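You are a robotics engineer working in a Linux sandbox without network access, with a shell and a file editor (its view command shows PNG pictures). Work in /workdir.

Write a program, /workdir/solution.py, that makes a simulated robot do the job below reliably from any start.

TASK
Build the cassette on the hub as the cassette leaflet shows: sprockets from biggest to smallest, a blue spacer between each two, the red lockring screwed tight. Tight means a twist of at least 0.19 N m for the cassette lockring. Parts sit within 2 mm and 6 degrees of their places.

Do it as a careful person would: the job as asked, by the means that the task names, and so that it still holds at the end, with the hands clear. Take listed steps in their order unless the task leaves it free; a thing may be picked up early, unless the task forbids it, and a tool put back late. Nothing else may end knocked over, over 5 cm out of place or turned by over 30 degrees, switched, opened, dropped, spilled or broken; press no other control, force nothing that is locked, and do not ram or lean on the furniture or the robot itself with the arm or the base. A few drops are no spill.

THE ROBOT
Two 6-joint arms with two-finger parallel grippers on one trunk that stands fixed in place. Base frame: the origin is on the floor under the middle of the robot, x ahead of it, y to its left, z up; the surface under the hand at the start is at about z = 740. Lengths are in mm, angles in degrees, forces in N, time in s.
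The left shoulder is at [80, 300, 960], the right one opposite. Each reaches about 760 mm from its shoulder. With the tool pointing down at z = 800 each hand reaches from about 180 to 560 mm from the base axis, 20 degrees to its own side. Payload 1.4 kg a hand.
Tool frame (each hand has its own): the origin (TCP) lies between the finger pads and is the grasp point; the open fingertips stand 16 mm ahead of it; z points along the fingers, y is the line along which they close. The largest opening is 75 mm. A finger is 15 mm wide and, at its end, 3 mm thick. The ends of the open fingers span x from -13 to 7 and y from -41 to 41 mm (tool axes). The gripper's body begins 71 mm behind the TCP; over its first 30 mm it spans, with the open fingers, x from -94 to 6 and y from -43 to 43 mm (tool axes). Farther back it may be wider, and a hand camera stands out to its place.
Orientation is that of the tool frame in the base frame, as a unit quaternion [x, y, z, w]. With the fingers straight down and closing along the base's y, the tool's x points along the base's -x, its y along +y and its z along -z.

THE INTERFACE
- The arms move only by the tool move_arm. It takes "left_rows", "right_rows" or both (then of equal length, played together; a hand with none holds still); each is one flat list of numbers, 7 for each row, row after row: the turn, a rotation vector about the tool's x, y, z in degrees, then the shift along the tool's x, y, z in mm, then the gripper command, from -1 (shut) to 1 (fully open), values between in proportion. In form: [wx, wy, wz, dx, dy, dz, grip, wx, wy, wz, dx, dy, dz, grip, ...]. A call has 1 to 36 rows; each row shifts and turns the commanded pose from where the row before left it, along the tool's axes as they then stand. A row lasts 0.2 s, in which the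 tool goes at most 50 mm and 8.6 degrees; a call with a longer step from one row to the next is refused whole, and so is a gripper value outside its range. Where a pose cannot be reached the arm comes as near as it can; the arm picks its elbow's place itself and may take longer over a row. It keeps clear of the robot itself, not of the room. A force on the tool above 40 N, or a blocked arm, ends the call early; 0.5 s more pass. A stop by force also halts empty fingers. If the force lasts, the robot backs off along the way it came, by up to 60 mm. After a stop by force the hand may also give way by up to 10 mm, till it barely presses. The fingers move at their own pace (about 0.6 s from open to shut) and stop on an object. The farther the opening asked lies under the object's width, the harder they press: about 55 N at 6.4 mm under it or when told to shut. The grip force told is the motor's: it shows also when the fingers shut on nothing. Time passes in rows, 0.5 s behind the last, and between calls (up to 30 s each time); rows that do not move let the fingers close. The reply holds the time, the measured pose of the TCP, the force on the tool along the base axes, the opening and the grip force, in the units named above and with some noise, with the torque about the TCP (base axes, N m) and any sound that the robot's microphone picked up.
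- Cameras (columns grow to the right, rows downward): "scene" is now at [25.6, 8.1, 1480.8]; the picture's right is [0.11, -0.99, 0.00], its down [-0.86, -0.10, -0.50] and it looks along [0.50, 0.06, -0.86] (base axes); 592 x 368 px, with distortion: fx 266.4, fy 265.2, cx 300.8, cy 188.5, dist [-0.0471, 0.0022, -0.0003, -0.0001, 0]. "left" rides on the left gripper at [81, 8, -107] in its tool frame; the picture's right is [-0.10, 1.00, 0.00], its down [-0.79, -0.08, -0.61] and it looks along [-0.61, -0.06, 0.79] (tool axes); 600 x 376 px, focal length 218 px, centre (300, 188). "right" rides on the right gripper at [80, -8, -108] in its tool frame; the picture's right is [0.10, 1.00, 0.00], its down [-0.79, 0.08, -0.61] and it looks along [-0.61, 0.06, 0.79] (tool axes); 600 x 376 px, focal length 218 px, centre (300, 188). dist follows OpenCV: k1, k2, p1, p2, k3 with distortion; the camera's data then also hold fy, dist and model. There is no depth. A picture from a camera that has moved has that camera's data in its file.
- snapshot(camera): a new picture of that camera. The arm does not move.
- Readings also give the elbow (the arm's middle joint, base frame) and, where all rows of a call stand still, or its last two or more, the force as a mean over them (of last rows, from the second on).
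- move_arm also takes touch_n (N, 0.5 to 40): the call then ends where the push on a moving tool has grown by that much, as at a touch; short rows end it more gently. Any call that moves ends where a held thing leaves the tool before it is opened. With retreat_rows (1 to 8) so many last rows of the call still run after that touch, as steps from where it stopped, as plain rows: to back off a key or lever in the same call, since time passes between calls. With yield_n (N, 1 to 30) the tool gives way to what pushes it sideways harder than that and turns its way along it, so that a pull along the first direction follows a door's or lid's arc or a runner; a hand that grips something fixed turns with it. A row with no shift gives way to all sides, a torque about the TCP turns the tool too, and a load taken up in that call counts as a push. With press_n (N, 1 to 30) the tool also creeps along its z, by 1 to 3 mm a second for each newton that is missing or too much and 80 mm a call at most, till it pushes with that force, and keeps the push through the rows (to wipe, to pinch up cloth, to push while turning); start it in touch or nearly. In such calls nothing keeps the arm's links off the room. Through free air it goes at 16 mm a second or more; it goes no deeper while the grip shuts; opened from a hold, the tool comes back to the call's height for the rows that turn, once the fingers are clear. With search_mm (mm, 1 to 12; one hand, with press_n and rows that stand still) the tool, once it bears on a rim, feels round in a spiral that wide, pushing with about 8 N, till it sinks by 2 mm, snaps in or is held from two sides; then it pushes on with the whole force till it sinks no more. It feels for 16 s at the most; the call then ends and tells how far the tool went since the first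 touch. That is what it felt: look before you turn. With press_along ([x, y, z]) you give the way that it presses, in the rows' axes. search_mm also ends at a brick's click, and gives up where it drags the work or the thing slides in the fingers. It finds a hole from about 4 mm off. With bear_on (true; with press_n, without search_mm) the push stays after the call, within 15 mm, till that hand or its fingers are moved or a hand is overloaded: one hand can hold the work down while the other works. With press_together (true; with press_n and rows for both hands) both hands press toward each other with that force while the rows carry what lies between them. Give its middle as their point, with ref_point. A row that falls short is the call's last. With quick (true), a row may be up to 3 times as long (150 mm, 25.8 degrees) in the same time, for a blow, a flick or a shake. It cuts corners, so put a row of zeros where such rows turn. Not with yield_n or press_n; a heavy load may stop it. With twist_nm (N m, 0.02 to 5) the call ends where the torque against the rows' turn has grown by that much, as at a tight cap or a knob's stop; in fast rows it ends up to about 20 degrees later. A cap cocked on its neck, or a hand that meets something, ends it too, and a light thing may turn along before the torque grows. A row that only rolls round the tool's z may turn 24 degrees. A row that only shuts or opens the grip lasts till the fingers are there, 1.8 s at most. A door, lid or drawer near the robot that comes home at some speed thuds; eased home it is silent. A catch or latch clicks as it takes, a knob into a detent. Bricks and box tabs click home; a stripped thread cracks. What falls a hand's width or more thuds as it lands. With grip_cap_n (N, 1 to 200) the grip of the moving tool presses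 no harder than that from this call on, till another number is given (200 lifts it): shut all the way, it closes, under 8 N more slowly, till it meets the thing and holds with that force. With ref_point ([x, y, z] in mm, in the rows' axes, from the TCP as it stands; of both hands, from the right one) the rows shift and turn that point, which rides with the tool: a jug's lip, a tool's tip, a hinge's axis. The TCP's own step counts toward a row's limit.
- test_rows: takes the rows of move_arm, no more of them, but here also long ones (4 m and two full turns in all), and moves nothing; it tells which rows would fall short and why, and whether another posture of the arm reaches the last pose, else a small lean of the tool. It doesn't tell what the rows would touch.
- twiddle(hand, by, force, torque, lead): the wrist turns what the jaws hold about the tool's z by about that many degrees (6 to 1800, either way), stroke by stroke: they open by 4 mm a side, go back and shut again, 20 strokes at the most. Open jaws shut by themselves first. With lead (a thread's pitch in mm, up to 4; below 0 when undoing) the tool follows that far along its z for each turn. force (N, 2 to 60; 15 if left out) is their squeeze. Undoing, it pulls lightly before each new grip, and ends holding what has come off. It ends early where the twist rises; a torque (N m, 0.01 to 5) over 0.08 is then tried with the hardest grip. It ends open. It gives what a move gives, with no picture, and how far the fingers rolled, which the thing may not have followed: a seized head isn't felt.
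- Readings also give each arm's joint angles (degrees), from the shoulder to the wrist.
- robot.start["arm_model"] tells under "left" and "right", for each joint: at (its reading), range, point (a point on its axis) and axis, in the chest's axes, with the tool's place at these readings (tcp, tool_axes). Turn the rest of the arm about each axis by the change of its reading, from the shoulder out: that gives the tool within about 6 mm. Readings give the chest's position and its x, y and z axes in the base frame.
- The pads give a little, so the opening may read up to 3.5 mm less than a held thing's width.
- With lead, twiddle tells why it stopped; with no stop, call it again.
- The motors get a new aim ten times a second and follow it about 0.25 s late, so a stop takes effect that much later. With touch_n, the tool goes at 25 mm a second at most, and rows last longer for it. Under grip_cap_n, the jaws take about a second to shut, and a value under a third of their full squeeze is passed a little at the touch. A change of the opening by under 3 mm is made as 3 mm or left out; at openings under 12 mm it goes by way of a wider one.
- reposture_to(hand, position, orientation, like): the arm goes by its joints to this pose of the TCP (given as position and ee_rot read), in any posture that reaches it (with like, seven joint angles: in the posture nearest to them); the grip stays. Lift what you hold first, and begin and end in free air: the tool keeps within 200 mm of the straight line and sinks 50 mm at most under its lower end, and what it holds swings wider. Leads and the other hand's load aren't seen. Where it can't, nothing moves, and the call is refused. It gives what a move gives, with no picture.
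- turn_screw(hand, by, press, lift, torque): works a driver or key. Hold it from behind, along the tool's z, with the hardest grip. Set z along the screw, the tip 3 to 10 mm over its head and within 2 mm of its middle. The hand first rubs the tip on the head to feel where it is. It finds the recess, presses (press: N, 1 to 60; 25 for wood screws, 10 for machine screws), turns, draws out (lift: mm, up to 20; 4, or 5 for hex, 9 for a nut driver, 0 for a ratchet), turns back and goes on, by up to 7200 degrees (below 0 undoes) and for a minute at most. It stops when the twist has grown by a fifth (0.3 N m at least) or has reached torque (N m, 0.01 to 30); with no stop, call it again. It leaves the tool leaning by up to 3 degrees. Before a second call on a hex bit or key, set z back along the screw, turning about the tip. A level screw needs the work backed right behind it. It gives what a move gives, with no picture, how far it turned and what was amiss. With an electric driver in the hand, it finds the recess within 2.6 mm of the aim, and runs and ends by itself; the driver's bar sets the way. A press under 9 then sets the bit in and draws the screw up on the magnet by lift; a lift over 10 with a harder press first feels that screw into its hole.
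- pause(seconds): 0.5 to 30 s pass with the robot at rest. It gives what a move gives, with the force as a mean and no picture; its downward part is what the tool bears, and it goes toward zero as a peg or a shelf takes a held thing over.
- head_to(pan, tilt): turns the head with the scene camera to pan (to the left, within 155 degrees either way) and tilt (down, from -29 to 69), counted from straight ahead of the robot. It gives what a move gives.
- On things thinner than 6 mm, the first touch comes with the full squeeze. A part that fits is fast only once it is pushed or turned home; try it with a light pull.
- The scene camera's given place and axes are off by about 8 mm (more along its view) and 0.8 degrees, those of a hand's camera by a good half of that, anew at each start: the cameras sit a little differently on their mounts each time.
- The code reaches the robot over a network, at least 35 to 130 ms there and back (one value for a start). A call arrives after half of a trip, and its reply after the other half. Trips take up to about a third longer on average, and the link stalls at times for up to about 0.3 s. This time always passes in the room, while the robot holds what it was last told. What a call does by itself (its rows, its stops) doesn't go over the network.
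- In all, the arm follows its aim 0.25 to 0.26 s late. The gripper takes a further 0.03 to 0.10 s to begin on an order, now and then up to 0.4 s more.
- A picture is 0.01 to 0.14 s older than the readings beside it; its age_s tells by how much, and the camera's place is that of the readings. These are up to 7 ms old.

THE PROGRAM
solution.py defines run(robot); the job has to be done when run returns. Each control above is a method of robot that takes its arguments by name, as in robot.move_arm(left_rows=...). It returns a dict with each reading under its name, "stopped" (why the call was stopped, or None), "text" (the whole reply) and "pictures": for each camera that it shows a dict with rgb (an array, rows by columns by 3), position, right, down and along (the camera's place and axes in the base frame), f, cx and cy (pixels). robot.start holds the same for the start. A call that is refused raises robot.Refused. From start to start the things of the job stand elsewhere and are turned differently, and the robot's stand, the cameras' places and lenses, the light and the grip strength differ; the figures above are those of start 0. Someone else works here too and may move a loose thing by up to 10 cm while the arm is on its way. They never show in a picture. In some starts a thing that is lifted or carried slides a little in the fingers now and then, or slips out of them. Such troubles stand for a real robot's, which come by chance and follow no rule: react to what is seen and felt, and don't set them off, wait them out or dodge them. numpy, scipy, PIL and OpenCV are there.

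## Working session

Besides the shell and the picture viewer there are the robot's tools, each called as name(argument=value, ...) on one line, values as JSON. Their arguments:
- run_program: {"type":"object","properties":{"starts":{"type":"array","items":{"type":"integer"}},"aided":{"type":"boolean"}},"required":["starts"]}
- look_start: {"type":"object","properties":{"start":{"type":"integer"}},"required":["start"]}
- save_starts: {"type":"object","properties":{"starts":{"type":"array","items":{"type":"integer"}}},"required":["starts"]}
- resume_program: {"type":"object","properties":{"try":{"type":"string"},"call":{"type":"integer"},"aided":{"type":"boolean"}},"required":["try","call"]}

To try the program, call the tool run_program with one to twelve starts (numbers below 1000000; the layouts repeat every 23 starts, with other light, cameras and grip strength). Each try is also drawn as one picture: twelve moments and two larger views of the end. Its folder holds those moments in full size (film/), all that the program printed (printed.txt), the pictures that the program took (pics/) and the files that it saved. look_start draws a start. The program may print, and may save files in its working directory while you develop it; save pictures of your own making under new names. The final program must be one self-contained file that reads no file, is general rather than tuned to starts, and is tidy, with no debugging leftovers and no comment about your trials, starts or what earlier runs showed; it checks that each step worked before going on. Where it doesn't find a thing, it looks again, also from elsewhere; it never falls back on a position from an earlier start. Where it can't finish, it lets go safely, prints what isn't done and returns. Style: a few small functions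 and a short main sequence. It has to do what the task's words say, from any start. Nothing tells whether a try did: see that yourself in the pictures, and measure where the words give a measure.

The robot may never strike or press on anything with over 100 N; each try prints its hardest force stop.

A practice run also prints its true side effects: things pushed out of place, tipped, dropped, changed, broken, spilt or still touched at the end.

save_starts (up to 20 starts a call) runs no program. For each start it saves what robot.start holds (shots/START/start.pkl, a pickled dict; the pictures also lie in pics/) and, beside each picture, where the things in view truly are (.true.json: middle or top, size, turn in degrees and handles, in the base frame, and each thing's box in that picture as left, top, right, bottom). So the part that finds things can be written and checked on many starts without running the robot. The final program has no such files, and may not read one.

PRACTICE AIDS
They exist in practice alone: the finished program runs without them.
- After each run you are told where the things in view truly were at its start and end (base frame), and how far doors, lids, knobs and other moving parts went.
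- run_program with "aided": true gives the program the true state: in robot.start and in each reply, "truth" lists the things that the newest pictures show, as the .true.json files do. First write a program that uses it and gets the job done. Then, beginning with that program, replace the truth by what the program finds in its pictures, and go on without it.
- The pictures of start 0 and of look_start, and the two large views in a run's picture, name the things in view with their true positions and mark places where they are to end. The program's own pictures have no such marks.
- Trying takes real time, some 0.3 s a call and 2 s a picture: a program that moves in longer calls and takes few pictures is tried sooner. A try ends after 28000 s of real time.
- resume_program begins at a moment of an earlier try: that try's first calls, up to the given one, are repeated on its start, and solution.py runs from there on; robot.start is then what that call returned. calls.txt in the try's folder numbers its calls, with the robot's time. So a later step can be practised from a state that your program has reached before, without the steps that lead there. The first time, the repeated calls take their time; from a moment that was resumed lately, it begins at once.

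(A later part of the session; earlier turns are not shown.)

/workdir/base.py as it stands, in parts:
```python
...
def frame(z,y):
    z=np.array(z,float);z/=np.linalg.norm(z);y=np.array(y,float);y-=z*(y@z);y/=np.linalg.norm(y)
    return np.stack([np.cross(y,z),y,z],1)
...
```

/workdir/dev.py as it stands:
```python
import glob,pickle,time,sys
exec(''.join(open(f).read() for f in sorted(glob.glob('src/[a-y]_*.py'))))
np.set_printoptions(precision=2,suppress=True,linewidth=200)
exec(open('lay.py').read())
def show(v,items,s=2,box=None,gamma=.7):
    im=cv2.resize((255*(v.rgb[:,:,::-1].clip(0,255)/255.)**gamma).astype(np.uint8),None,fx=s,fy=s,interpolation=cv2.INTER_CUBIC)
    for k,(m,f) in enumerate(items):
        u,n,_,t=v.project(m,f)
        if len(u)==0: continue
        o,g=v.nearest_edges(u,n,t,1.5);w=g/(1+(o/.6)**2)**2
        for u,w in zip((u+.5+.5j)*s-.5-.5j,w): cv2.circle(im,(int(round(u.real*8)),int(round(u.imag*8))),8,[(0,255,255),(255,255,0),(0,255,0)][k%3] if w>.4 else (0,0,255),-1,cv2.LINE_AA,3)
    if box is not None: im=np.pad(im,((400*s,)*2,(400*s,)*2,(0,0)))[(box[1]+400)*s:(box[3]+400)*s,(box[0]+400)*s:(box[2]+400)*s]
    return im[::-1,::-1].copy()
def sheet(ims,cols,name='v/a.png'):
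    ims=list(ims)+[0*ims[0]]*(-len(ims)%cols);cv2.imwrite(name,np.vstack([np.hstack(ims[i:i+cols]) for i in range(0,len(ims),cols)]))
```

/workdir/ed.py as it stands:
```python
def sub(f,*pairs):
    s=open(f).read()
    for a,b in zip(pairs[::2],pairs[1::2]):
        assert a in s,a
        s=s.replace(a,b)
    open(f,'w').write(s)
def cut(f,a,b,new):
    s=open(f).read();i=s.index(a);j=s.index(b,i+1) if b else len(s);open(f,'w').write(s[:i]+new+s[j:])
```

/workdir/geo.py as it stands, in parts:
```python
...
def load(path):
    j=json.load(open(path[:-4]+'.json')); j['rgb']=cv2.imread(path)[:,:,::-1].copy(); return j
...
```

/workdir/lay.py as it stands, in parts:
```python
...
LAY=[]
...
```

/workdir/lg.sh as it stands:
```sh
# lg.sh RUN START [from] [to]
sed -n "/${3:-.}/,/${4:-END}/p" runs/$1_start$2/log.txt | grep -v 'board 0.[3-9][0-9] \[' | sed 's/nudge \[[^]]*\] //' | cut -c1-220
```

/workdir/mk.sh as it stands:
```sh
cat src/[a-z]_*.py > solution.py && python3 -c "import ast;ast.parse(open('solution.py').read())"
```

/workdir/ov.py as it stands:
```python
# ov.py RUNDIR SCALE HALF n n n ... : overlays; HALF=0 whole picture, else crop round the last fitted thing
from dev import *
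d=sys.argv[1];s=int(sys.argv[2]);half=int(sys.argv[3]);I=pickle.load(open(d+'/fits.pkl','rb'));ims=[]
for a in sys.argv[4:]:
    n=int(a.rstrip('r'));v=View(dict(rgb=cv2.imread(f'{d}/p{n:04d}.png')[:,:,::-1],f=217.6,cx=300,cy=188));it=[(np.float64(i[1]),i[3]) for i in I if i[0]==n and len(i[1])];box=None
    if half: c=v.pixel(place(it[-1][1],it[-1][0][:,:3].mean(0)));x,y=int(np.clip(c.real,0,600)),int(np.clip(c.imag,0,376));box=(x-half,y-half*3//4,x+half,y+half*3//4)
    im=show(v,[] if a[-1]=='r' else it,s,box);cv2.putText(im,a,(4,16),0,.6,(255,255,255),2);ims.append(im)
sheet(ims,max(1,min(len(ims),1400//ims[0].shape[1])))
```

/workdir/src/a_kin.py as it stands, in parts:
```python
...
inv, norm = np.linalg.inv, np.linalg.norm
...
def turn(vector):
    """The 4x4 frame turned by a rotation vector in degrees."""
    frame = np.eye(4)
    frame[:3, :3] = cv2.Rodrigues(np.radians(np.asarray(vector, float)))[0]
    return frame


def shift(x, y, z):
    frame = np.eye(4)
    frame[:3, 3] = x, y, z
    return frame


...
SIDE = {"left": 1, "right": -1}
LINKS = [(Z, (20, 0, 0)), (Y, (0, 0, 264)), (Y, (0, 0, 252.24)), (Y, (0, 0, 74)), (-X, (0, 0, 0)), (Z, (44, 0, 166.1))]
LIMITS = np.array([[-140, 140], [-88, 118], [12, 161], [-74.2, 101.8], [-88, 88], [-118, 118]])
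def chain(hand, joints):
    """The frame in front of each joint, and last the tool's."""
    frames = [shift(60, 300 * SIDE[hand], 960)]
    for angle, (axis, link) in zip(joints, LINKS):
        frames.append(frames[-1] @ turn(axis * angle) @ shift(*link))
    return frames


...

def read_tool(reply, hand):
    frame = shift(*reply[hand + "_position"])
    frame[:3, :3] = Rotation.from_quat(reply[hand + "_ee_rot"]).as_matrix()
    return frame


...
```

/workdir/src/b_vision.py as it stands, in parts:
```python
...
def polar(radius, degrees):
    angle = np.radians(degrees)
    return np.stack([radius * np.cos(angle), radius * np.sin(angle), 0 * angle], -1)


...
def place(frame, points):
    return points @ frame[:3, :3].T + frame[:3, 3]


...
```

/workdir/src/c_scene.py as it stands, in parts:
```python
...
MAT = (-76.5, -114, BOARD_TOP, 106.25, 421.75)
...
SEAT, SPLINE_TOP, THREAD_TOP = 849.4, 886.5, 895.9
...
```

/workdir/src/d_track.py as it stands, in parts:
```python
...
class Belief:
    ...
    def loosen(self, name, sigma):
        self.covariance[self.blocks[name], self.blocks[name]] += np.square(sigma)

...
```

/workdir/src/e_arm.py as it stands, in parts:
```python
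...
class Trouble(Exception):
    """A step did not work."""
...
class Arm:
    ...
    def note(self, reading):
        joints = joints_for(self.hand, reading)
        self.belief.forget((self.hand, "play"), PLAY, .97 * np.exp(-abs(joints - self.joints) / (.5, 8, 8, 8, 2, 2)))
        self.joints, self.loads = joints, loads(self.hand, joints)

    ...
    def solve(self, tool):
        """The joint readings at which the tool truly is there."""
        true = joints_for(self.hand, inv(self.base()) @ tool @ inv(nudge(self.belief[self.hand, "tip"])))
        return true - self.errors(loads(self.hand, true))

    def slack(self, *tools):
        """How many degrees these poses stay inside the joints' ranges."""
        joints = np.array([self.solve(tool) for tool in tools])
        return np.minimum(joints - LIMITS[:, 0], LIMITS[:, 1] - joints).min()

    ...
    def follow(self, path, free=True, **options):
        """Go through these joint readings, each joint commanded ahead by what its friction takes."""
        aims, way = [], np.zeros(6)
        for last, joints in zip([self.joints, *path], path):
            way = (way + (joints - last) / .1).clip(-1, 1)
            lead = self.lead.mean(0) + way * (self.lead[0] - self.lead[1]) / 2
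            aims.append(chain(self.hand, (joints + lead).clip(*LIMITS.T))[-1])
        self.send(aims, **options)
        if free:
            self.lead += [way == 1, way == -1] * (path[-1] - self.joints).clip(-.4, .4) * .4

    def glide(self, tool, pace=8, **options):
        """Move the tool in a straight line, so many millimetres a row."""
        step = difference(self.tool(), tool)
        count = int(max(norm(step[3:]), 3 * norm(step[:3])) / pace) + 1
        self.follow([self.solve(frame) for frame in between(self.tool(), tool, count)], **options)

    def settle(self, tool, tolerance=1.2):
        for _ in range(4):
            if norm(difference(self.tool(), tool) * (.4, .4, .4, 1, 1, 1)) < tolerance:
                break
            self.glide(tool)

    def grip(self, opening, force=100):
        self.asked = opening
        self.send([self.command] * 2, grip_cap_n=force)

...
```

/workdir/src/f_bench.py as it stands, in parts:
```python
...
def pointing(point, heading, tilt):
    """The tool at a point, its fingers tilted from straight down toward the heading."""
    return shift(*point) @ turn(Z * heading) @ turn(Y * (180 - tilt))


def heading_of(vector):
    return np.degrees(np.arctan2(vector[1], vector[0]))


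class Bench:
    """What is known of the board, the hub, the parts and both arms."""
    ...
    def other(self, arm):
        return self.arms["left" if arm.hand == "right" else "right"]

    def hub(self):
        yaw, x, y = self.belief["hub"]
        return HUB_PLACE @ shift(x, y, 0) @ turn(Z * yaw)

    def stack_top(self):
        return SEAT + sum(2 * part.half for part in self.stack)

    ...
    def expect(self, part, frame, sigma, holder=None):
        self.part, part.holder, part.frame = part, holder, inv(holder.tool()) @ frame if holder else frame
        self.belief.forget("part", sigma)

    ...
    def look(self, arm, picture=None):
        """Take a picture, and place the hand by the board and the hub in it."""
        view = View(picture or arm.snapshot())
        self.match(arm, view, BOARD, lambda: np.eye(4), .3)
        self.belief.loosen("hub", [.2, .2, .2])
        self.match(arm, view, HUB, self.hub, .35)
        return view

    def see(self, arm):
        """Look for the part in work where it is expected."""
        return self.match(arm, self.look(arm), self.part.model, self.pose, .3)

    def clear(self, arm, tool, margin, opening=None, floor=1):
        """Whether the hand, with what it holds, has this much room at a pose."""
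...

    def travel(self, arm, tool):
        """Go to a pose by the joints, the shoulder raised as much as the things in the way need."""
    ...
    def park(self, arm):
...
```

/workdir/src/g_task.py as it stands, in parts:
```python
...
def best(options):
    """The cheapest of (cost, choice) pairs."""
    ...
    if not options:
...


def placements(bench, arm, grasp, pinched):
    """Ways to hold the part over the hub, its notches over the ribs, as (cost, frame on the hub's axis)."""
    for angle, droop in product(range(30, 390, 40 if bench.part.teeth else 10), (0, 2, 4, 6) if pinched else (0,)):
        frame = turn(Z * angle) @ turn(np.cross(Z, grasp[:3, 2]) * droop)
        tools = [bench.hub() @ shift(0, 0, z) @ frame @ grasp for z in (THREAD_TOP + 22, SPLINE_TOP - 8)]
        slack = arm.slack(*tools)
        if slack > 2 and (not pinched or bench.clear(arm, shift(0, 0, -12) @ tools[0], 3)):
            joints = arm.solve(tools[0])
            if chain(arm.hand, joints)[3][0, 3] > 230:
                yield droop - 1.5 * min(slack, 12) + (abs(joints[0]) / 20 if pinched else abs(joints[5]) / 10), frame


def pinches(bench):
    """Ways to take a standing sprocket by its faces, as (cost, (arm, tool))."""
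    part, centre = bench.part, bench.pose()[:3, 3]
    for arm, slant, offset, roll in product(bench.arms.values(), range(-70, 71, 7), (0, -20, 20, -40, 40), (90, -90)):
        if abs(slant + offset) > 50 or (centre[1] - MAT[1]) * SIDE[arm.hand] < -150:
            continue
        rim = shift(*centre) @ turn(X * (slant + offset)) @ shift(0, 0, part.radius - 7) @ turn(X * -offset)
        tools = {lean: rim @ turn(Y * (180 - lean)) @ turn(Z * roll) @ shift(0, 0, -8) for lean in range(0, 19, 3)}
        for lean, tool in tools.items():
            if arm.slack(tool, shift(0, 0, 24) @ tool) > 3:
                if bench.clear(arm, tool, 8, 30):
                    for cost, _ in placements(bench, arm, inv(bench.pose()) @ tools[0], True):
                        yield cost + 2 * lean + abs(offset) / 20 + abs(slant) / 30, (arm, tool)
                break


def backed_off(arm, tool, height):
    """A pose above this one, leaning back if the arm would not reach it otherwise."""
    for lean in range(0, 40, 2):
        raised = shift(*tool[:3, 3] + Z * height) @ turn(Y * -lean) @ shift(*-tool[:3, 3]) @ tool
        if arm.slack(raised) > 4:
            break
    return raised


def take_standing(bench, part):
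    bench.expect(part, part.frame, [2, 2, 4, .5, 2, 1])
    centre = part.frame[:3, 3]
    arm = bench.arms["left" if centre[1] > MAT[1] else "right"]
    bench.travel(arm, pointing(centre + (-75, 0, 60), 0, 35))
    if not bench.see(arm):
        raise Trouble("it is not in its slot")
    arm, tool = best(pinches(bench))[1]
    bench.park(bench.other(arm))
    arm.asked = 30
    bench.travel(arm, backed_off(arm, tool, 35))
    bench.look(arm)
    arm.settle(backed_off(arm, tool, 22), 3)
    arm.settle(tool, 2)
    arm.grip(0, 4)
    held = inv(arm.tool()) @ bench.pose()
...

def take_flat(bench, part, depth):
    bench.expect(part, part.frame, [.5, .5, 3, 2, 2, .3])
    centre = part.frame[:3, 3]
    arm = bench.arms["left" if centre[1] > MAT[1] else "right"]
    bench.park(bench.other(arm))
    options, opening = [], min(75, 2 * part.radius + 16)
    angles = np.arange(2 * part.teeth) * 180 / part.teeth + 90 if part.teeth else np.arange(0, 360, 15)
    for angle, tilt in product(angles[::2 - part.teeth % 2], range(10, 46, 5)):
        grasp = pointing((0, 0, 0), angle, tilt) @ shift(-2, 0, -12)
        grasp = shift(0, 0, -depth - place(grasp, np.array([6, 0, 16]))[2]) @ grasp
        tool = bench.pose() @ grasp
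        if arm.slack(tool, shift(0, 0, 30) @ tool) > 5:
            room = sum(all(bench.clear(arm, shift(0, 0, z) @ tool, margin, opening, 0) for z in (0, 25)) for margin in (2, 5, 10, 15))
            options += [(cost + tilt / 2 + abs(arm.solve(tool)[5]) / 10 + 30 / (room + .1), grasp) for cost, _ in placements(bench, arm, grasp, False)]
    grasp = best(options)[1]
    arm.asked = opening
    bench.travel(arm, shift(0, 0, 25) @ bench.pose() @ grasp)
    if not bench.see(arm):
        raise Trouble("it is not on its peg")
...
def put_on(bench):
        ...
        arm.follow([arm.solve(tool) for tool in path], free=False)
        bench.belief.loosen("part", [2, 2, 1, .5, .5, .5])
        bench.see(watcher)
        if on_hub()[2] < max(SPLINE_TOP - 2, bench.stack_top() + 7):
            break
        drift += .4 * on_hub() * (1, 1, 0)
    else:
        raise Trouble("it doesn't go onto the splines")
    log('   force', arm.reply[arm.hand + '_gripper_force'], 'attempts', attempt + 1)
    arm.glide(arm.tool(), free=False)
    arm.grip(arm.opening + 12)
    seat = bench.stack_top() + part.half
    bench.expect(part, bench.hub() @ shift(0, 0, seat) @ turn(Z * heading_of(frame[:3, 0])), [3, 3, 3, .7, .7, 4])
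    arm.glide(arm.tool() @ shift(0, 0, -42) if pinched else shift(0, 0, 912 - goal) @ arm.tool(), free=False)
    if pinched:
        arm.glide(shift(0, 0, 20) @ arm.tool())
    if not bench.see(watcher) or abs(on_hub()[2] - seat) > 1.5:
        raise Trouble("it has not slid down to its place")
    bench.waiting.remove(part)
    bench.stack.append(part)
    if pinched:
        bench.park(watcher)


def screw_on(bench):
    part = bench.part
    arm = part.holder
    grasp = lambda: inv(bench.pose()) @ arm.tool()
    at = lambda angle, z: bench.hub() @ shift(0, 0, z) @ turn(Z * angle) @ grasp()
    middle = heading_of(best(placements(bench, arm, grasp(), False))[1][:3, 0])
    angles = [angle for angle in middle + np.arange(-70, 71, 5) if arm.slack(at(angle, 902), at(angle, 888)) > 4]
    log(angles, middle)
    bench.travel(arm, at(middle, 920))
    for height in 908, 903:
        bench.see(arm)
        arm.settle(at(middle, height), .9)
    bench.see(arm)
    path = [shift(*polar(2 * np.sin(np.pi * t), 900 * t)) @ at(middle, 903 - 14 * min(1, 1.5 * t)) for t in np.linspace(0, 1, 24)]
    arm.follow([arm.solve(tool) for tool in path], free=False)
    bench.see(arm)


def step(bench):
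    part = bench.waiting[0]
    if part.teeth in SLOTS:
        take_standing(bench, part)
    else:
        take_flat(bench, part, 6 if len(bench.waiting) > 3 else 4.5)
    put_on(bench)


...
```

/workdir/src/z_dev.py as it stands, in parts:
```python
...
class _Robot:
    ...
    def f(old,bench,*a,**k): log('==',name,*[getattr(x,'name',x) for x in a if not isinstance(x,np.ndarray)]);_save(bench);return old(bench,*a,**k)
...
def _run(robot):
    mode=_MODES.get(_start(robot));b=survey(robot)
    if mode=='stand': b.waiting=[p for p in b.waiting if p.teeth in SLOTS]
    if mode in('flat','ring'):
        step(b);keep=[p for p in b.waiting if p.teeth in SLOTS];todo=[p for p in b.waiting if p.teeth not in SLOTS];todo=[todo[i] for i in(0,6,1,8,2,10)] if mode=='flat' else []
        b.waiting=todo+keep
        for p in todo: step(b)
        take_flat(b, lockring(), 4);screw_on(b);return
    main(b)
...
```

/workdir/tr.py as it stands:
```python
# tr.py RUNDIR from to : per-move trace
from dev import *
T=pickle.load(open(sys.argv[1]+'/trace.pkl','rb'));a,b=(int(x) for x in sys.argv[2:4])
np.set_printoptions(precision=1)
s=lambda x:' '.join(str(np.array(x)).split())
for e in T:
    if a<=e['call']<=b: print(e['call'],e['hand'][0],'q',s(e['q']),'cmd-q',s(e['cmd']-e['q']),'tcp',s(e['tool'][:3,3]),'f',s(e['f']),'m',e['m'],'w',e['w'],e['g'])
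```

```bash
cd /workdir && sh lg.sh 012 7; python3 tr.py runs/012_start7 15 30; python3 -c "
import pickle
T=pickle.load(open('runs/012_start7/trace.pkl','rb'));print(T[-1]['text'])"
```

```text
[12|0] == take_standing 28-tooth sprocket
[14|25] part 0.59 at [ -0.5 -0.1 810.8] tilt [-57.3 -0.2] phase -3.1
[20|39] settle l 3 [-0.6 -1.7 1.2]
[22|41] settle l 2 [-0.4 -1.5 0.3]
[23|44] grip (0, 4) -> 1.9 18.1 q [-14. 68. 16. 72. -39. 64.]
[24|46] lifted -1.8192862284420244 2.1 19.1 [2.5, -2.2, 1.3] lean 2.1916913772643634
[25|46] lifted -1.7568229270053735 2.1 19.4 [-4.2, -0.1, 0.2] lean 2.1916913772643634
[26|48] lifted -0.7677669485044589 2.1 19.0 [-5.7, -0.3, -0.2] lean 2.1916913772643634
[27|48] EXC [('<lambda>', 935), ('step', 832), ('<lambda>', 855), ('f', 912), ('take_standing', 728)] Trouble('it sticks in its slot')
[27|48] END real 58 cpu 3
15 r q [ 7.4 0.4 98.9 66.8 -1.3 6.7] cmd-q [ 0.2 -0.7 0.5 0.5 0.4 -0.5] tcp [-291.3 -287.8 939.5] f [ 3.4 -0.2 0.6] m [-0.06, -0.03, -0.06] w 75.0 0.0
16 l q [-14.9 60. 23.8 72.1 -38.5 63.5] cmd-q [ 0.3 0.9 -0.8 0.3 -0.7 0.3] tcp [ -1.4 39.6 890.8] f [-18.6 2.8 -3.5] m [0.01, -0.09, 0.06] w 30.2 0.1
18 l q [-13.7 64. 17.9 73.2 -38.3 64. ] cmd-q [ 0.3 1. -0.9 0.3 0.2 0.5] tcp [ 2. 46.6 878.5] f [-15.8 2.8 -1.3] m [-0.08, -0.02, 0.04] w 30.2 0.2
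19 l q [-14.1 64.9 17.9 73. -38.6 64.1] cmd-q [-0.5 0.2 -1. 0.5 -0.4 0.1] tcp [ -0.6 42.5 870.4] f [ 9.7 -1.6 0.9] m [0.06, 0.06, 0.02] w 30.2 0.0
20 l q [-14.5 63.8 18.3 72.8 -38.6 64. ] cmd-q [-0.2 -0.3 -1.4 0.8 0.3 -0.2] tcp [ -1.1 38.9 879.3] f [16.2 -2. 0.5] m [0.02, 0.06, -0.1] w 30.2 0.0
21 l q [-14.1 68.2 12.8 75.5 -39.3 64.2] cmd-q [ 0.2 0.6 0.8 -0.8 -0.4 -0.3] tcp [ 1.1 40.8 863.9] f [ 4.9 -1.1 1.9] m [0.07, 0.06, 0.04] w 30.2 0.1
22 l q [-14.3 68.3 14.4 74.4 -39.4 64.1] cmd-q [-0.1 -0.5 0.7 -0.6 0.2 -0.5] tcp [ -0.9 39.1 856.4] f [ 9.8 -0.8 -0.6] m [0.04, 0.03, -0.04] w 30.2 0.0
23 l q [-14.3 67.8 15.9 71.7 -38.6 63.9] cmd-q [-0.1 0. -0.8 2. -0.6 -0.3] tcp [ 6. 38.8 854.7] f [ 0.1 0.4 -0.5] m [0.04, -0.18, 0.04] w 1.9 18.1
24 l q [-13.9 69.9 12.1 74.9 -39.4 64.6] cmd-q [ 0. 2. -0.1 9.4 -0.4 -0.6] tcp [ 4.4 41.6 852.8] f [ 2.5 -2.2 1.3] m [0.0, -0.21, 0.26] w 2.1 19.1
25 l q [-14. 70.8 10. 76.1 -39.3 64.8] cmd-q [-0.4 1.2 2. 8.3 -0.1 -1.3] tcp [ 4.3 40.6 852.9] f [-4.2 -0.1 0.2] m [-0.23, -0.35, 0.12] w 2.1 19.4
26 l q [-14.1 70.5 10.4 75.9 -39.1 64.7] cmd-q [-0.4 -0.7 1.6 8.5 -0.6 -1.2] tcp [ 4.2 40.4 853.9] f [-5.7 -0.3 -0.2] m [-0.21, -0.28, 0.12] w 2.1 19.0
27 l q [-14. 69.5 12.3 74.9 -39.1 64.6] cmd-q [-0.4 -0.7 -0.3 9.5 -0.7 -1.1] tcp [ 4.3 41. 854.7] f [-3.1 0.4 -0.5] m [-0.26, -0.21, 0.17] w 2.1 18.5
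time: 48.5
left_position: [614.3, 85.2, 871.5]
left_ee_rot: [0.637, 0.671, -0.215, 0.312]
left_contact_force: [-3.1, 0.4, -0.5]
left_ft_torque: [-0.26, -0.21, 0.17]
left_gripper_width: 2.1
left_gripper_force: 18.5
left_joint angles: [14.0, 69.7, 0.0, 25.7, 61.4, 50.8, -64.7]
left_elbow: [320.0, 234.9, 1052.0]
right_position: [343.1, -261.6, 939.5]
right_ee_rot: [-0.005, 0.993, 0.004, 0.121]
right_contact_force: [3.1, -0.6, 0.0]
right_ft_torque: [-0.02, -0.06, -0.04]
right_gripper_width: 75.0
right_gripper_force: 0.0
right_joint angles: [7.5, 0.4, 0.0, 112.6, 53.1, 91.3, 6.7]
right_elbow: [81.8, -297.2, 1224.0]
left joints allow a turn about the tool's z of: [50.0, 0.0]
chest position: [0.1, -0.1, 960.0]
chest axes: [[1.0, 0.0, -0.0003], [0.0, 1.0, 0.0001], [0.0003, -0.0001, 1.0]]
head pan, tilt: [-7.7, 54.9]
```

```bash
cd /workdir && cat > kp.py <<'E'
from dev import *
T=pickle.load(open(sys.argv[1]+'/trace.pkl','rb'));a,b=(int(x) for x in sys.argv[2:4])
for e in T:
  if a<=e['call']<=b:
    F=chain(e['hand'],e['q']);p=F[-1][:3,3]
    tau=[(np.cross(p-F[i][:3,3],e['f'])/1000+e['m'])@F[i][:3,:3]@ax for i,(ax,_) in enumerate(LINKS)]
    print(e['call'],'d',(e['cmd']-e['q']).round(1),'tau',-np.array(tau))
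E
python3 kp.py runs/012_start7 0 100; cat lay.py | cut -c1-600; python3 -c "
import pickle
s=pickle.load(open('shots/0/start.pkl','rb'));print(s['arm_model']['left'])"
```

```text
13 d [-0.4  0.8 -0.4  0.   0.7 -0.4] tau [0.05 0.29 0.82 0.57 0.12 0.04]
15 d [ 0.2 -0.7  0.5  0.5  0.4 -0.5] tau [ 0.25  0.25  1.13  0.85  0.18 -0.03]
16 d [ 0.3  0.9 -0.8  0.3 -0.7  0.3] tau [ 2.48 -2.92 -4.59 -4.23  0.59  0.79]
18 d [ 0.3  1.  -0.9  0.3  0.2  0.5] tau [ 1.71 -1.72 -3.27 -3.52  0.61  0.71]
19 d [-0.5  0.2 -1.   0.5 -0.4  0.1] tau [-1.21  1.15  2.03  2.11 -0.41 -0.37]
20 d [-0.2 -0.3 -1.4  0.8  0.3 -0.2] tau [-2.32  1.24  3.02  3.46 -0.76 -0.73]
21 d [ 0.2  0.6  0.8 -0.8 -0.4 -0.3] tau [-0.49  1.4   1.43  1.15 -0.1  -0.16]
22 d [-0.1 -0.5  0.7 -0.6  0.2 -0.5] tau [-1.65  0.47  1.56  2.02 -0.59 -0.43]
23 d [-0.1  0.  -0.8  2.  -0.6 -0.3] tau [-0.28 -0.12  0.    0.13 -0.19 -0.1 ]
24 d [ 0.   2.  -0.1  9.4 -0.4 -0.6] tau [ 0.42  1.21  1.16  0.94  0.09 -0.07]
25 d [-0.4  1.2  2.   8.3 -0.1 -1.3] tau [ 0.84  0.14 -0.26 -0.47  0.38  0.06]
26 d [-0.4 -0.7  1.6  8.5 -0.6 -1.2] tau [ 1.27 -0.28 -0.71 -0.88  0.48  0.17]
27 d [-0.4 -0.7 -0.3  9.5 -0.7 -1.1] tau [ 0.27 -0.29 -0.46 -0.44  0.23  0.15]
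import json,numpy as np
LAY=[]
for s in range(17):
    T={}
    for c in ['scene','left','right']:
        for t in json.load(open(f'shots/{s}/pics/000_{c}.true.json'))['things']: T[(t['name'],tuple(t['centre']))]=t
    S=np.array([k[1][:2] for k,t in T.items() if t['tilt']==90]); u=np.linalg.svd(S-S.mean(0))[2][0]; y=u*np.sign(u[1]); x=np.array([y[1],-y[0]])
    a=np.array([k[1][:2] for k in T if 'twenty-eight' in k[0]][0]); LAY.append((a[0],a[1],np.degrees(np.arctan2(x[1],x[0]))))
{'at': [0.76, 10.34, 0.0, 89.59, 79.19, 90.17, 0.62], 'range': [[-148.0, 173.0], [-88.0, 118.0], [0.0, 0.0], [2.0, 175.0], [-88.0, 88.0], [2.0, 178.0], [-118.0, 118.0]], 'point': [[60.0, 300.0, -40.9], [80.0, 299.7, 0.0], [80.0, 299.7, 0.0], [127.4, 299.1, 259.7], [379.1, 295.7, 276.5], [419.7, 295.2, 203.1], [380.7, 295.8, 167.2]], 'axis': [[0.0, 0.0, -1.0], [0.0133, 0.9999, 0.0], [0.0, 0.0, 0.0], [0.0133, 0.9999, 0.0], [0.0133, 0.9999, 0.0], [0.9998, -0.0133, 0.0152], [-0.0153, -0.0028, 0.9999]], 'slides': [False, False, False, False, False, False, False], 'tcp': [338.7, 296.3, 35.6], 'tool_axes': [[-0.9999, 0.0024, -0.0153], [0.0024, 1.0, 0.0028], [0.0153, 0.0028, -0.9999]]}
```

```bash
cd /workdir && grep pic runs/011_start7/log.txt runs/012_start7/log.txt | cut -d: -f2; python3 ov.py runs/012_start7 2 0 17
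```

```text
[6|10] pic2 l board 0.62 [ 5.1 -13.5 -4.7] hub 0.48 [-0.1 0.7 -1.9]
[6|10] pic4 l board 0.58 [0.4 5.3 0.1] hub 0.47 [ 0. -0. -1.2]
[6|10] pic6 l board 0.66 [-0.5 -1.1 -0.2] hub 0.41 [ 0. 0. -1.1]
[12|22] pic8 r board 0.75 [ 4.1 -20.5 3. ] hub 0.43 [-0.2 -1.1 0.7]
[12|22] pic10 r board 0.70 [-2.2 -3.4 -0.3] hub 0.43 [-0.3 -0.5 0.8]
[12|22] pic12 r board 0.78 [3. 3.4 0.3] hub 0.00 FAIL [-0.3 -0.5 0.9]
[14|26] pic14 l board 0.60 [-0.9 3.2 -0.6] hub 0.43 [ 0. -0.3 0.4]
[17|37] pic17 l board 0.45 [-14.4 -7.3 -5.9] hub 0.38 [-0. -0.3 -0.1]
[14|25] pic14 l board 0.57 [-1.1 3.3 -0.7] hub 0.44 [ 0.1 -0.3 0.3]
[17|35] pic17 l board 0.45 [-14.1 -7.2 -5.9] hub 0.36 [ 0.1 -0.2 -0.1]
```

View /workdir/v/a.png

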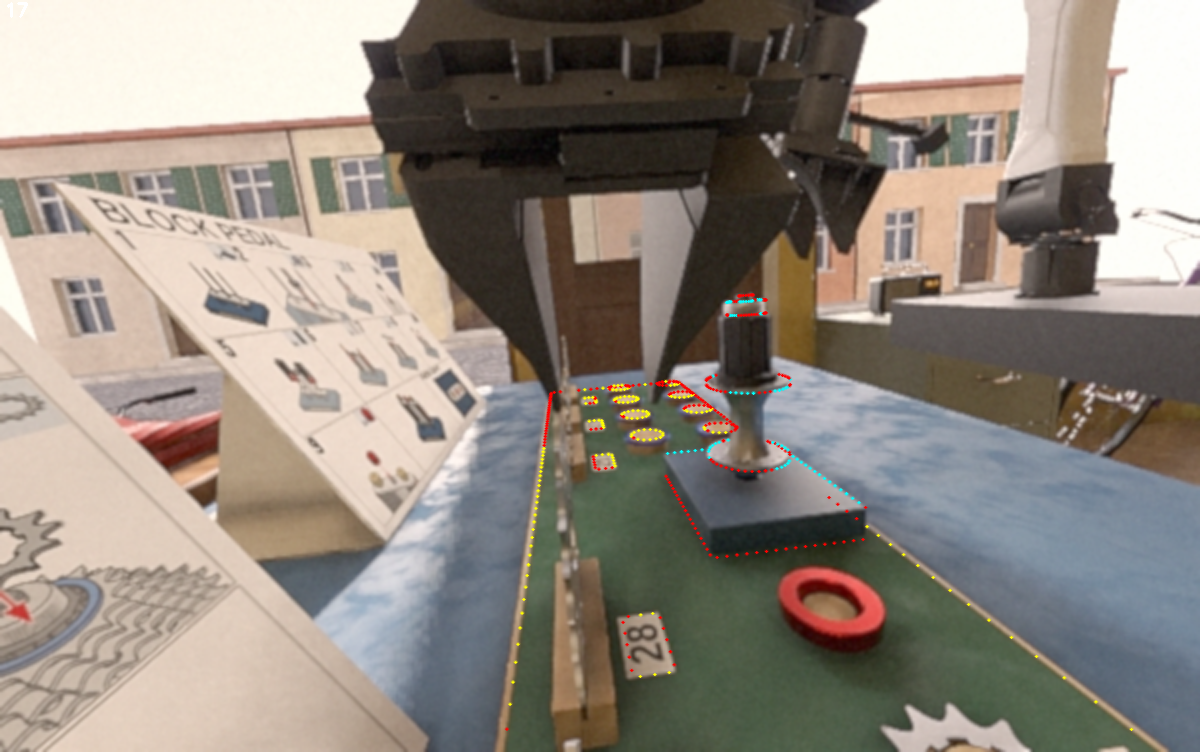

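```bash
cd /workdir && cat t11.py; cat t10.py | head -30; python3 -c "
exec(open('lay.py').read())
for i,l in enumerate(LAY): print(i,np.round(l,1))"
```

```text
from dev import *
d='runs/010_start4';I=pickle.load(open(d+'/fits.pkl','rb'));ims=[]
for n,z in((92,903),(98,890),(101,888)):
    v=View(dict(rgb=cv2.imread(f'{d}/p{n:04d}.png')[:,:,::-1],f=217.6,cx=300,cy=188));it=[i for i in I if i[0]==n];H=it[1][3];P=inv(H)@it[2][3]
    F=H@shift(0,0,z)@turn(Z*heading_of(P[:3,0]));m=sprocket_model(25);f=v.fit(m,F,np.diag([9,9,64,9,9,16.]));P=inv(H)@F@nudge(f.nudge)
    print(n,f.share,P[:3,3],np.degrees(P[:2,2]),heading_of(P[:3,0]),np.sqrt(np.diag(inv(f.information))),inv(H)[:3,3]);c=v.pixel(place(H,Z*890));x,y=int(c.real),int(c.imag)
    ims.append(show(v,[(np.float64(it[1][1]),H),(m,F@nudge(f.nudge))],4,(x-58,y-58,x+58,y+50)))
sheet(ims,3)
from dev import *
data,_=pickle.load(open('v/bdata3.pkl','rb'));data=[d for i,d in enumerate(data) if i%21 in(1,3,7,8,9,10,11,12,13,14,16)]
p0=dict(lx=-29.3,fx=-164,lw=17.2,lh=9.2,mx=-76.5,my=-114.6,mhx=106.4,mhy=421.55,ly=-.4,pz=765.6,pr=16,sr=21.7,si=17.8,sz=763.3,fz=765.5,fr=13.8,f0=174.9,f1=266.7,f2=84.9,ffx=-113.7,kx=-113.7,ky=3.3,kz=761.5,kr=20.3,ki=12.8,kh=4.2,spx=0,spy=0)
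def model(v):
    p=type('P',(),dict(zip(p0,v)));FY=(p.f0,p.f1,p.f2)
    L=[rectangle(p.mx,p.my,752,p.mhx,p.mhy,16,GREEN),np.vstack([hole(rectangle(x,y,752.3,p.lh,p.lw,6.5,GREEN)) for x,y in[(p.lx,y+p.ly) for y in SLOTS.values()]+[(p.fx,y) for y in FY]]),
     np.vstack([circle((x+p.spx,y+p.spy,p.pz),p.pr,16,LIGHT) for x,y in SPACER_PEGS]),np.vstack([circle((p.ffx,y,p.fz),p.fr,16) for y in FY]),
     np.vstack([(ring_model(p.sr,p.si,1.27,BLUE)+[x+p.spx,y+p.spy,p.sz,0,0,0,0,0])[::2] for x,y in SPACER_PEGS]),ring_model(p.kr,p.ki,p.kh,RED)+[p.kx,p.ky,p.kz,0,0,0,0,0]]
    return np.vstack(L),np.concatenate([[i]*len(l) for i,l in enumerate(L)])
V=[]
for d in data: v=View(d['j']);v.fields={.7:v.fields[.7]};V.append(v)
for gamma in(2,):
    g=np.array(list(p0.values()),float);F=[inv(d['T']) for d in data]
    #cv2.GaussianBlur(np.float32(100*(d['j']['rgb']/100.)**gamma),(0,0),.6)
    for it in range(7):
        m,kind=model(g);dm=[model(g+.01*e)[0] for e in np.eye(len(g))];H=np.eye(len(g))*.1;b=0;rs=[];keep=[]
        for k,(v,d) in enumerate(zip(V,data)):
            eye=d['T'][:3,3];P=m[:,None,:3]+(eye-m[:,None,:3])*np.linspace(.01,.9,40)[:,None];seen=place(F[k],m[:,:3]);u=v.pixel(seen)
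            if it==0: d['vis']=~(in_hand(place(d['M']@F[k],P),75,3)|in_hub(place(inv(HUB_PLACE),P),HUB_OUTLINE,0)).any(1)&(seen[:,2]>40)&(seen[:,2]<330)&(abs(u.real-300)<285)&(abs(u.imag-188)<170)
            if d['vis'].sum()<20: keep.append((np.eye(6),np.zeros((len(g),6)),np.zeros(6)));continue
            s=d['vis'];u,n,mo,t=v.project(m[s],F[k]);o,w=v.nearest_edges(u,n,t,2);W=w/(1+(o/.7)**2)**2
            A=np.stack([((v.project(x[s],F[k])[0]-u)*n.conj()).real*100 for x in dm],1).clip(-9,9);Bm=(mo*n.conj()).real.T
            Vi=inv(Bm.T@(Bm*W[:,None])+1e-3*np.eye(6));U=A.T@(Bm*W[:,None]);vv=Bm.T@(W*o);H+=A.T@(A*W[:,None])-U@Vi@U.T;b=b+A.T@(W*o)-U@Vi@vv;keep.append((Vi,U,vv));rs.append(np.c_[o,w,kind[s]])
        dg=np.linalg.solve(H,b);g+=dg;F=[f@nudge(Vi@(vv-U.T@dg)) for f,(Vi,U,vv) in zip(F,keep)]
    rs=np.vstack(rs);print(gamma,[round(float(np.median(np.abs(rs[(rs[:,1]>.5)&(rs[:,2]==k),0]))),3) for k in range(6)]);print({k:round(float(v),2) for k,v in zip(p0,g)})
ims=[]
for k in(3,4,25,26,47,48):
    c=V[k].pixel(place(F[k],np.array([-113.7,3,765.])));x,y=int(c.real),int(c.imag);ims.append(show(V[k],[(m[kind==5],F[k])],4,(x-55,y-40,x+55,y+40)))
sheet(ims,3)
0 [548. 152.   5.]
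1 [559.  131.    2.5]
2 [588.   33.   -6.9]
3 [593.  160.   -3.1]
4 [558.  98.  -2.]
5 [585.  125.   -3.6]
6 [554.   53.   -6.4]
7 [603.   51.    5.3]
8 [551.  152.    5.1]
9 [585.  165.    3.2]
10 [565.   98.   -1.6]
11 [5.92e+02 1.81e+02 4.00e-01]
12 [584.  121.   -1.7]
13 [522.  201.    6.8]
14 [570.  111.   -4.8]
15 [571.  168.    3.6]
16 [579.  206.    2.4]
```

```bash
cd /workdir
python3 - <<'E'
from ed import *
sub('src/e_arm.py',"return np.minimum(joints - LIMITS[:, 0], LIMITS[:, 1] - joints).min()","return np.minimum((joints - LIMITS[:, 0]) * (1, 1, .4, 1, 1, 1), LIMITS[:, 1] - joints).min()",
"aims.append(chain(self.hand, (joints + lead).clip(*LIMITS.T))[-1])","aims.append(chain(self.hand, in_range(joints + lead))[-1])")
sub('src/a_kin.py',"def read_tool(","""def in_range(joints):
    \"\"\"The joints brought into their ranges; an elbow that is too straight is bent without lowering the wrist.\"\"\"
    bend = np.clip(LIMITS[2, 0] - joints[2], 0, LIMITS[2, 0])
    return (joints - bend * np.array([0, .5, 0, .5, 0, 0])).clip(*LIMITS.T)


def read_tool(""")
sub('src/g_task.py',"for z in (THREAD_TOP + 22, SPLINE_TOP - 8)]","for z in (THREAD_TOP + 22, bench.stack_top() + 8)]")
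cut('src/g_task.py','def pinches(','def backed_off(','''def pinch_pose(arm, rim, roll):
    """The tool at a standing sprocket's rim, and how far it must lean out of its plane to reach there."""
    for lean in np.arange(0, 21, 1.5):
        tool = rim @ turn(Y * (180 - lean)) @ turn(Z * roll) @ shift(0, 0, -8)
        if arm.slack(tool, shift(0, 0, 22) @ tool) > 2:
            return lean, tool
    return np.inf, tool


def pinches(bench):
    """Ways to take a standing sprocket by its faces, as (cost, (arm, frame on the rim, roll))."""
    part, centre = bench.part, bench.pose()[:3, 3]
    for arm, slant, offset, roll in product(bench.arms.values(), range(-70, 71, 7), (0, -20, 20, -40, 40), (90, -90)):
        if abs(slant + offset) > 50 or (centre[1] - MAT[1]) * SIDE[arm.hand] < -150:
            continue
        rim = shift(*centre) @ turn(X * (slant + offset)) @ shift(0, 0, part.radius - 7) @ turn(X * -offset)
        lean, tool = pinch_pose(arm, rim, roll)
        if lean < np.inf and bench.clear(arm, tool, 8, 30):
            grasp = inv(bench.pose()) @ rim @ turn(Y * lean) @ inv(rim) @ tool
            for cost, _ in placements(bench, arm, grasp, True):
                yield cost + 2 * lean + abs(offset) / 20 + abs(slant) / 30, (arm, rim, roll)


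''')
cut('src/g_task.py','    arm, tool = best(pinches(bench))[1]','def take_flat(','''    arm, rim, roll = best(pinches(bench))[1]
    bench.park(bench.other(arm))
    arm.asked = 30
    bench.travel(arm, backed_off(arm, pinch_pose(arm, rim, roll)[1], 35))
    for height in 22, 0:
        bench.look(arm)
        lean, tool = pinch_pose(arm, rim, roll)
        arm.settle(backed_off(arm, tool, height) if height else tool, 2 + height / 15)
    bench.look(arm)
    log('   before', (arm.tool() - tool)[:3, 3])
    arm.grip(0, 4)
    log('   after', (arm.tool() - tool)[:3, 3], 'lean', lean)
    held = inv(arm.tool()) @ bench.pose()
    square = np.degrees(np.cross(held[:3, 2], Y * np.sign(held[1, 2])))
    held = shift(0, 0, 8) @ turn(square) @ shift(0, 0, -8) @ held
    held[1, 3] = 0
    bench.expect(part, arm.tool() @ held, [1.5, 1.5, 4, 3, 3, 1], arm)
    start, out = arm.tool()[2, 3], arm.solve(shift(0, 0, 22) @ tool)
    arm.glide(arm.tool(out), 4, free=False)
    for pull in range(1, 6):
        log('   lifted', (arm.tool() - tool)[:3, 3], arm.opening, arm.reply[arm.hand + '_gripper_force'], arm.reply[arm.hand + '_contact_force'])
        if arm.tool()[2, 3] > start + 17:
            break
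        arm.follow([out - pull * np.array([0, .6, 0, 1.6 * np.sin(phase), 0, 0]) for phase in np.linspace(-1, 3, 9)], free=False)
    else:
        raise Trouble("it sticks in its slot")
    arm.glide(backed_off(arm, tool, 32), free=False)
    arm.grip(0)
    arm.glide(backed_off(arm, tool, 55), free=False)


''')
cut('src/g_task.py',"    log('   force', arm","def step(",'''    log('   force', arm.reply[arm.hand + '_gripper_force'], 'attempts', attempt + 1)
    seat = bench.stack_top() + part.half
    down = shift(0, 0, min(0, seat + 7 - on_hub()[2])) @ arm.tool()
    arm.glide(arm.tool(), free=False)
    arm.grip(arm.opening + (6 if pinched else 12))
    bench.expect(part, bench.hub() @ shift(0, 0, seat) @ turn(Z * heading_of(frame[:3, 0])), [3, 3, 3, .7, .7, 4])
    if pinched:
        arm.glide(down, 3, free=False)
        arm.glide(down @ shift(0, 0, -42), 5, free=False)
    arm.glide(shift(0, 0, 20 if pinched else 912 - goal) @ arm.tool(), free=False)
    for wait in range(6):
        if bench.see(watcher) and abs(on_hub()[2] - seat) < 1.5:
            break
        arm.robot.pause(seconds=5)
        bench.belief.loosen("part", [3, 3, 1, .3, .3, 4])
    else:
        raise Trouble("it has not slid down to its place")
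    bench.waiting.remove(part)
    bench.stack.append(part)
    if pinched:
        bench.park(watcher)


def screw_on(bench):
    part = bench.part
    arm = part.holder
    grasp = lambda: inv(bench.pose()) @ arm.tool()
    at = lambda angle, z: bench.hub() @ shift(0, 0, z) @ turn(Z * angle) @ grasp()
    middle = heading_of(best(placements(bench, arm, grasp(), False))[1][:3, 0])
    angles = [angle for angle in middle + np.arange(-70, 71, 5) if arm.slack(at(angle, 902), at(angle, 888)) > 3]
    log(angles, middle)
    bench.travel(arm, at(middle, 920))
    for height in 908, 903:
        bench.see(arm)
        arm.settle(at(middle, height), .9)
    bench.see(arm)
    path = [shift(*polar(1.5 * np.sin(np.pi * t), 900 * t)) @ at(middle, 903 - 14 * min(1, 1.5 * t)) for t in np.linspace(0, 1, 24)]
    arm.follow([arm.solve(tool) for tool in path], free=False)
    bench.see(arm)
    z = bench.pose()[2, 3]
    arm.follow([arm.solve(at(angle, z - 5)) for angle in np.arange(middle, angles[0], -5)], free=False)
    bench.see(arm)
    for stroke in range(14):
        pose = bench.pose()
        arm.glide(arm.tool(), free=False)
        arm.grip(56)
        bench.expect(part, pose, [2, 2, 1, 1, 1, 1])
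        bench.see(arm)
        z = bench.pose()[2, 3]
        ahead = heading_of(bench.hub()[:3, 3] - arm.shoulder[:3, 3])
        at = lambda angle, z: shift(*bench.hub()[:2, 3], z) @ straddle(ahead + angle, 28, 2.5)
        angles = [angle for angle in range(70, -71, -5) if arm.slack(at(angle, z)) > 3]
        now = (heading_of(arm.tool()[:3, 2]) - ahead + 180) % 360 - 180
        arm.follow([arm.solve(at(angle, z + 2)) for angle in np.linspace(now, angles[0], 14)])
        bench.look(arm)
        arm.settle(at(angles[0], z))
        pose = bench.pose()
        arm.grip(0, 30)
        bench.expect(part, pose, [2, 2, 1, 1, 1, 1], arm)
        for piece in np.array_split(angles, 3):
            arm.follow([arm.solve(at(angle, z - 3)) for angle in piece], free=False)
            log('   turn', piece[-1], 'lag %.1f' % ((heading_of(arm.tool()[:3, 2]) - ahead - piece[-1] + 180) % 360 - 180), arm.reply[arm.hand + '_ft_torque'], arm.reply[arm.hand + '_contact_force'])


''')
sub('src/g_task.py','''        grasp = pointing((0, 0, 0), angle, tilt) @ shift(-2, 0, -12)
        grasp = shift(0, 0, -depth - place(grasp, np.array([6, 0, 16]))[2]) @ grasp
''','''        grasp = straddle(angle, tilt, depth)
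''','def take_flat(','''def straddle(heading, tilt, depth):
    """The tool with its fingers on both sides of a lying part, their tips this deep under its middle."""
    grasp = pointing((0, 0, 0), heading, tilt) @ shift(-2, 0, -12)
    return shift(0, 0, -depth - place(grasp, np.array([6, 0, 16]))[2]) @ grasp


def take_flat(''')
sub('src/f_bench.py','np.eye(4), .3)','np.eye(4), .22)','self.hub, .35)','self.hub, .3)')
sub('src/z_dev.py',"        step(b);keep=","        keep=")
E
cat > plan.py <<'E'
from dev import *
log=lambda *a:None
def fake(s):
    r=type('R',(),{})();r.start=pickle.load(open(f'shots/{s}/start.pkl','rb'));x,y,a=LAY[s]
    b=Bench(r,shift(x,y,0)@turn(Z*a))
    for arm in b.arms.values(): arm.note(chain(arm.hand,[SIDE[arm.hand]*20,0,90,70,0,0])[-1])
    return b
if __name__=='__main__':
  for s in range(17):
    b=fake(s);out=[];t=time.time()
    while len(b.stack)<11:
        p=b.waiting[0];b.expect(p,p.frame,np.ones(6))
        if p.teeth:
            try:
                arm,rim,roll=best(pinches(b))[1];lean,tool=pinch_pose(arm,rim,roll);g=inv(b.pose())@rim@turn(Y*lean)@inv(rim)@tool;c,f=best(placements(b,arm,g,True))
                sl=arm.slack(*[b.hub()@shift(0,0,z)@f@g for z in(918,b.stack_top()+8)])
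                out.append(f"{p.teeth}{arm.hand[0]} ln{lean:4.1f} sl{np.degrees(np.arctan2(-rim[1,2],rim[2,2])):3.0f} dr{np.degrees(np.arccos(f[2,2].clip(-1,1))):.0f} k{sl:2.0f}")
            except Trouble: out.append(f'{p.teeth} NONE')
        b.stack.append(b.waiting.pop(0))
    print(s,' | '.join(out),round(time.time()-t))
E
python3 plan.py
```

```text
0 28l ln 0.0 sl-49 dr2 k11 | 25l ln 0.0 sl -7 dr2 k11 | 23r ln 4.5 sl-21 dr0 k12 | 21l ln 0.0 sl-49 dr2 k13 | 19l ln 0.0 sl -7 dr6 k13 | 17 NONE 24
1 28l ln 0.0 sl-49 dr0 k11 | 25l ln 0.0 sl 28 dr2 k12 | 23r ln 1.5 sl-21 dr2 k12 | 21r ln 0.0 sl 63 dr2 k16 | 19l ln 0.0 sl -7 dr6 k13 | 17 NONE 24
2 28r ln 0.0 sl 56 dr0 k 9 | 25l ln12.0 sl 28 dr0 k15 | 23r ln 0.0 sl-21 dr2 k11 | 21r ln 0.0 sl 21 dr2 k12 | 19l ln 9.0 sl-21 dr6 k16 | 17 NONE 24
3 28l ln 6.0 sl-56 dr0 k 7 | 25l ln 6.0 sl 21 dr2 k11 | 23r ln 0.0 sl  7 dr0 k14 | 21r ln 0.0 sl 49 dr2 k14 | 19l ln 7.5 sl  7 dr6 k16 | 17 NONE 24
4 28l ln 0.0 sl-49 dr0 k11 | 25l ln 0.0 sl 28 dr2 k14 | 23r ln 0.0 sl-21 dr2 k13 | 21r ln 0.0 sl 14 dr2 k12 | 19l ln 0.0 sl -7 dr6 k12 | 17 NONE 22
5 28l ln 4.5 sl-56 dr0 k11 | 25l ln 6.0 sl 21 dr2 k14 | 23r ln 0.0 sl 14 dr0 k13 | 21r ln 0.0 sl 56 dr2 k18 | 19l ln 6.0 sl-14 dr6 k12 | 17 NONE 23
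6 28l ln 0.0 sl-56 dr0 k11 | 25l ln 3.0 sl 21 dr2 k13 | 23r ln 0.0 sl-21 dr4 k14 | 21r ln 0.0 sl 14 dr2 k11 | 19l ln 1.5 sl-14 dr6 k14 | 17 NONE 22
7 28l ln 0.0 sl-42 dr2 k12 | 25l ln 3.0 sl  0 dr0 k13 | 23r ln10.5 sl-42 dr4 k13 | 21r ln13.5 sl 35 dr2 k15 | 19l ln 0.0 sl-21 dr6 k12 | 17 NONE 22
8 28l ln 0.0 sl-49 dr2 k12 | 25l ln 0.0 sl -7 dr2 k11 | 23r ln 6.0 sl-21 dr0 k13 | 21l ln 0.0 sl-49 dr2 k13 | 19l ln 0.0 sl -7 dr6 k13 | 17 NONE 22
9 28l ln 0.0 sl-56 dr2 k15 | 25l ln 1.5 sl 21 dr2 k12 | 23r ln10.5 sl-21 dr0 k13 | 21l ln 0.0 sl-63 dr2 k12 | 19l ln 1.5 sl-14 dr6 k16 | 17 NONE 22
10 28l ln 0.0 sl-49 dr0 k11 | 25l ln 1.5 sl 28 dr2 k14 | 23r ln 0.0 sl-21 dr2 k13 | 21r ln 0.0 sl 14 dr4 k12 | 19l ln 0.0 sl-14 dr6 k13 | 17 NONE 22
11 28l ln 4.5 sl-56 dr0 k 9 | 25l ln 4.5 sl 21 dr2 k12 | 23r ln 6.0 sl  7 dr0 k12 | 21l ln 0.0 sl-63 dr2 k13 | 19l ln 6.0 sl  7 dr6 k14 | 17 NONE 22
12 28l ln 3.0 sl-56 dr0 k12 | 25l ln 4.5 sl 21 dr2 k12 | 23r ln 1.5 sl 14 dr0 k13 | 21r ln 0.0 sl 56 dr2 k15 | 19l ln 4.5 sl-14 dr6 k15 | 17 NONE 22
13 28l ln 0.0 sl-14 dr4 k12 | 25l ln 0.0 sl-14 dr4 k13 | 23r ln 3.0 sl 14 dr0 k13 | 21r ln 0.0 sl 56 dr2 k16 | 19l ln 0.0 sl-14 dr6 k16 | 17 NONE 21
14 28l ln 3.0 sl-56 dr0 k11 | 25l ln 3.0 sl 21 dr2 k15 | 23r ln 0.0 sl 14 dr2 k14 | 21r ln 0.0 sl  7 dr4 k12 | 19l ln 3.0 sl-14 dr6 k14 | 17 NONE 21
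15 28l ln 0.0 sl-56 dr2 k15 | 25l ln 0.0 sl 28 dr2 k11 | 23r ln 7.5 sl 14 dr0 k12 | 21l ln 0.0 sl-56 dr2 k14 | 19l ln 0.0 sl-14 dr6 k16 | 17 NONE 23
16 28l ln 3.0 sl-21 dr4 k14 | 25l ln 0.0 sl 21 dr2 k11 | 23r ln 7.5 sl 21 dr0 k14 | 21l ln 0.0 sl-63 dr2 k12 | 19l ln 1.5 sl  7 dr6 k14 | 17 NONE 23
```

```bash
cd /workdir && python3 - <<'E'
from ed import *
sub('src/g_task.py',"bench.clear(arm, shift(0, 0, -12) @ tools[0], 3))","bench.clear(arm, shift(0, 0, -12) @ tools[0], 3, 2))")
sub('plan.py','range(17)','(0,2,7,9,13)')
E
python3 plan.py; sh mk.sh; echo "_MODES={4:'ring',7:'stand'}" >> solution.py
```

```text
0 28l ln 0.0 sl-49 dr2 k11 | 25l ln 0.0 sl -7 dr2 k11 | 23r ln 4.5 sl-21 dr0 k12 | 21l ln 0.0 sl-49 dr2 k13 | 19l ln 0.0 sl -7 dr2 k12 | 17r ln 3.0 sl 21 dr0 k12 24
2 28r ln 0.0 sl 56 dr0 k 9 | 25l ln12.0 sl 28 dr0 k15 | 23r ln 0.0 sl-21 dr2 k11 | 21r ln 0.0 sl 21 dr2 k12 | 19l ln 9.0 sl-49 dr0 k13 | 17r ln 0.0 sl 21 dr2 k13 24
7 28l ln 0.0 sl-42 dr2 k12 | 25l ln 3.0 sl  0 dr0 k13 | 23r ln10.5 sl-42 dr4 k13 | 21r ln13.5 sl 35 dr2 k15 | 19l ln 0.0 sl-35 dr0 k12 | 17r ln13.5 sl -7 dr0 k11 25
9 28l ln 0.0 sl-56 dr2 k15 | 25l ln 1.5 sl 21 dr2 k12 | 23r ln10.5 sl-21 dr0 k13 | 21l ln 0.0 sl-63 dr2 k12 | 19l ln 1.5 sl-14 dr2 k15 | 17r ln 7.5 sl 14 dr2 k14 26
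13 28l ln 0.0 sl-14 dr4 k12 | 25l ln 0.0 sl-14 dr4 k13 | 23r ln 3.0 sl 14 dr0 k13 | 21r ln 0.0 sl 56 dr0 k15 | 19l ln 0.0 sl-14 dr4 k14 | 17r ln 0.0 sl 49 dr0 k 9 25
```

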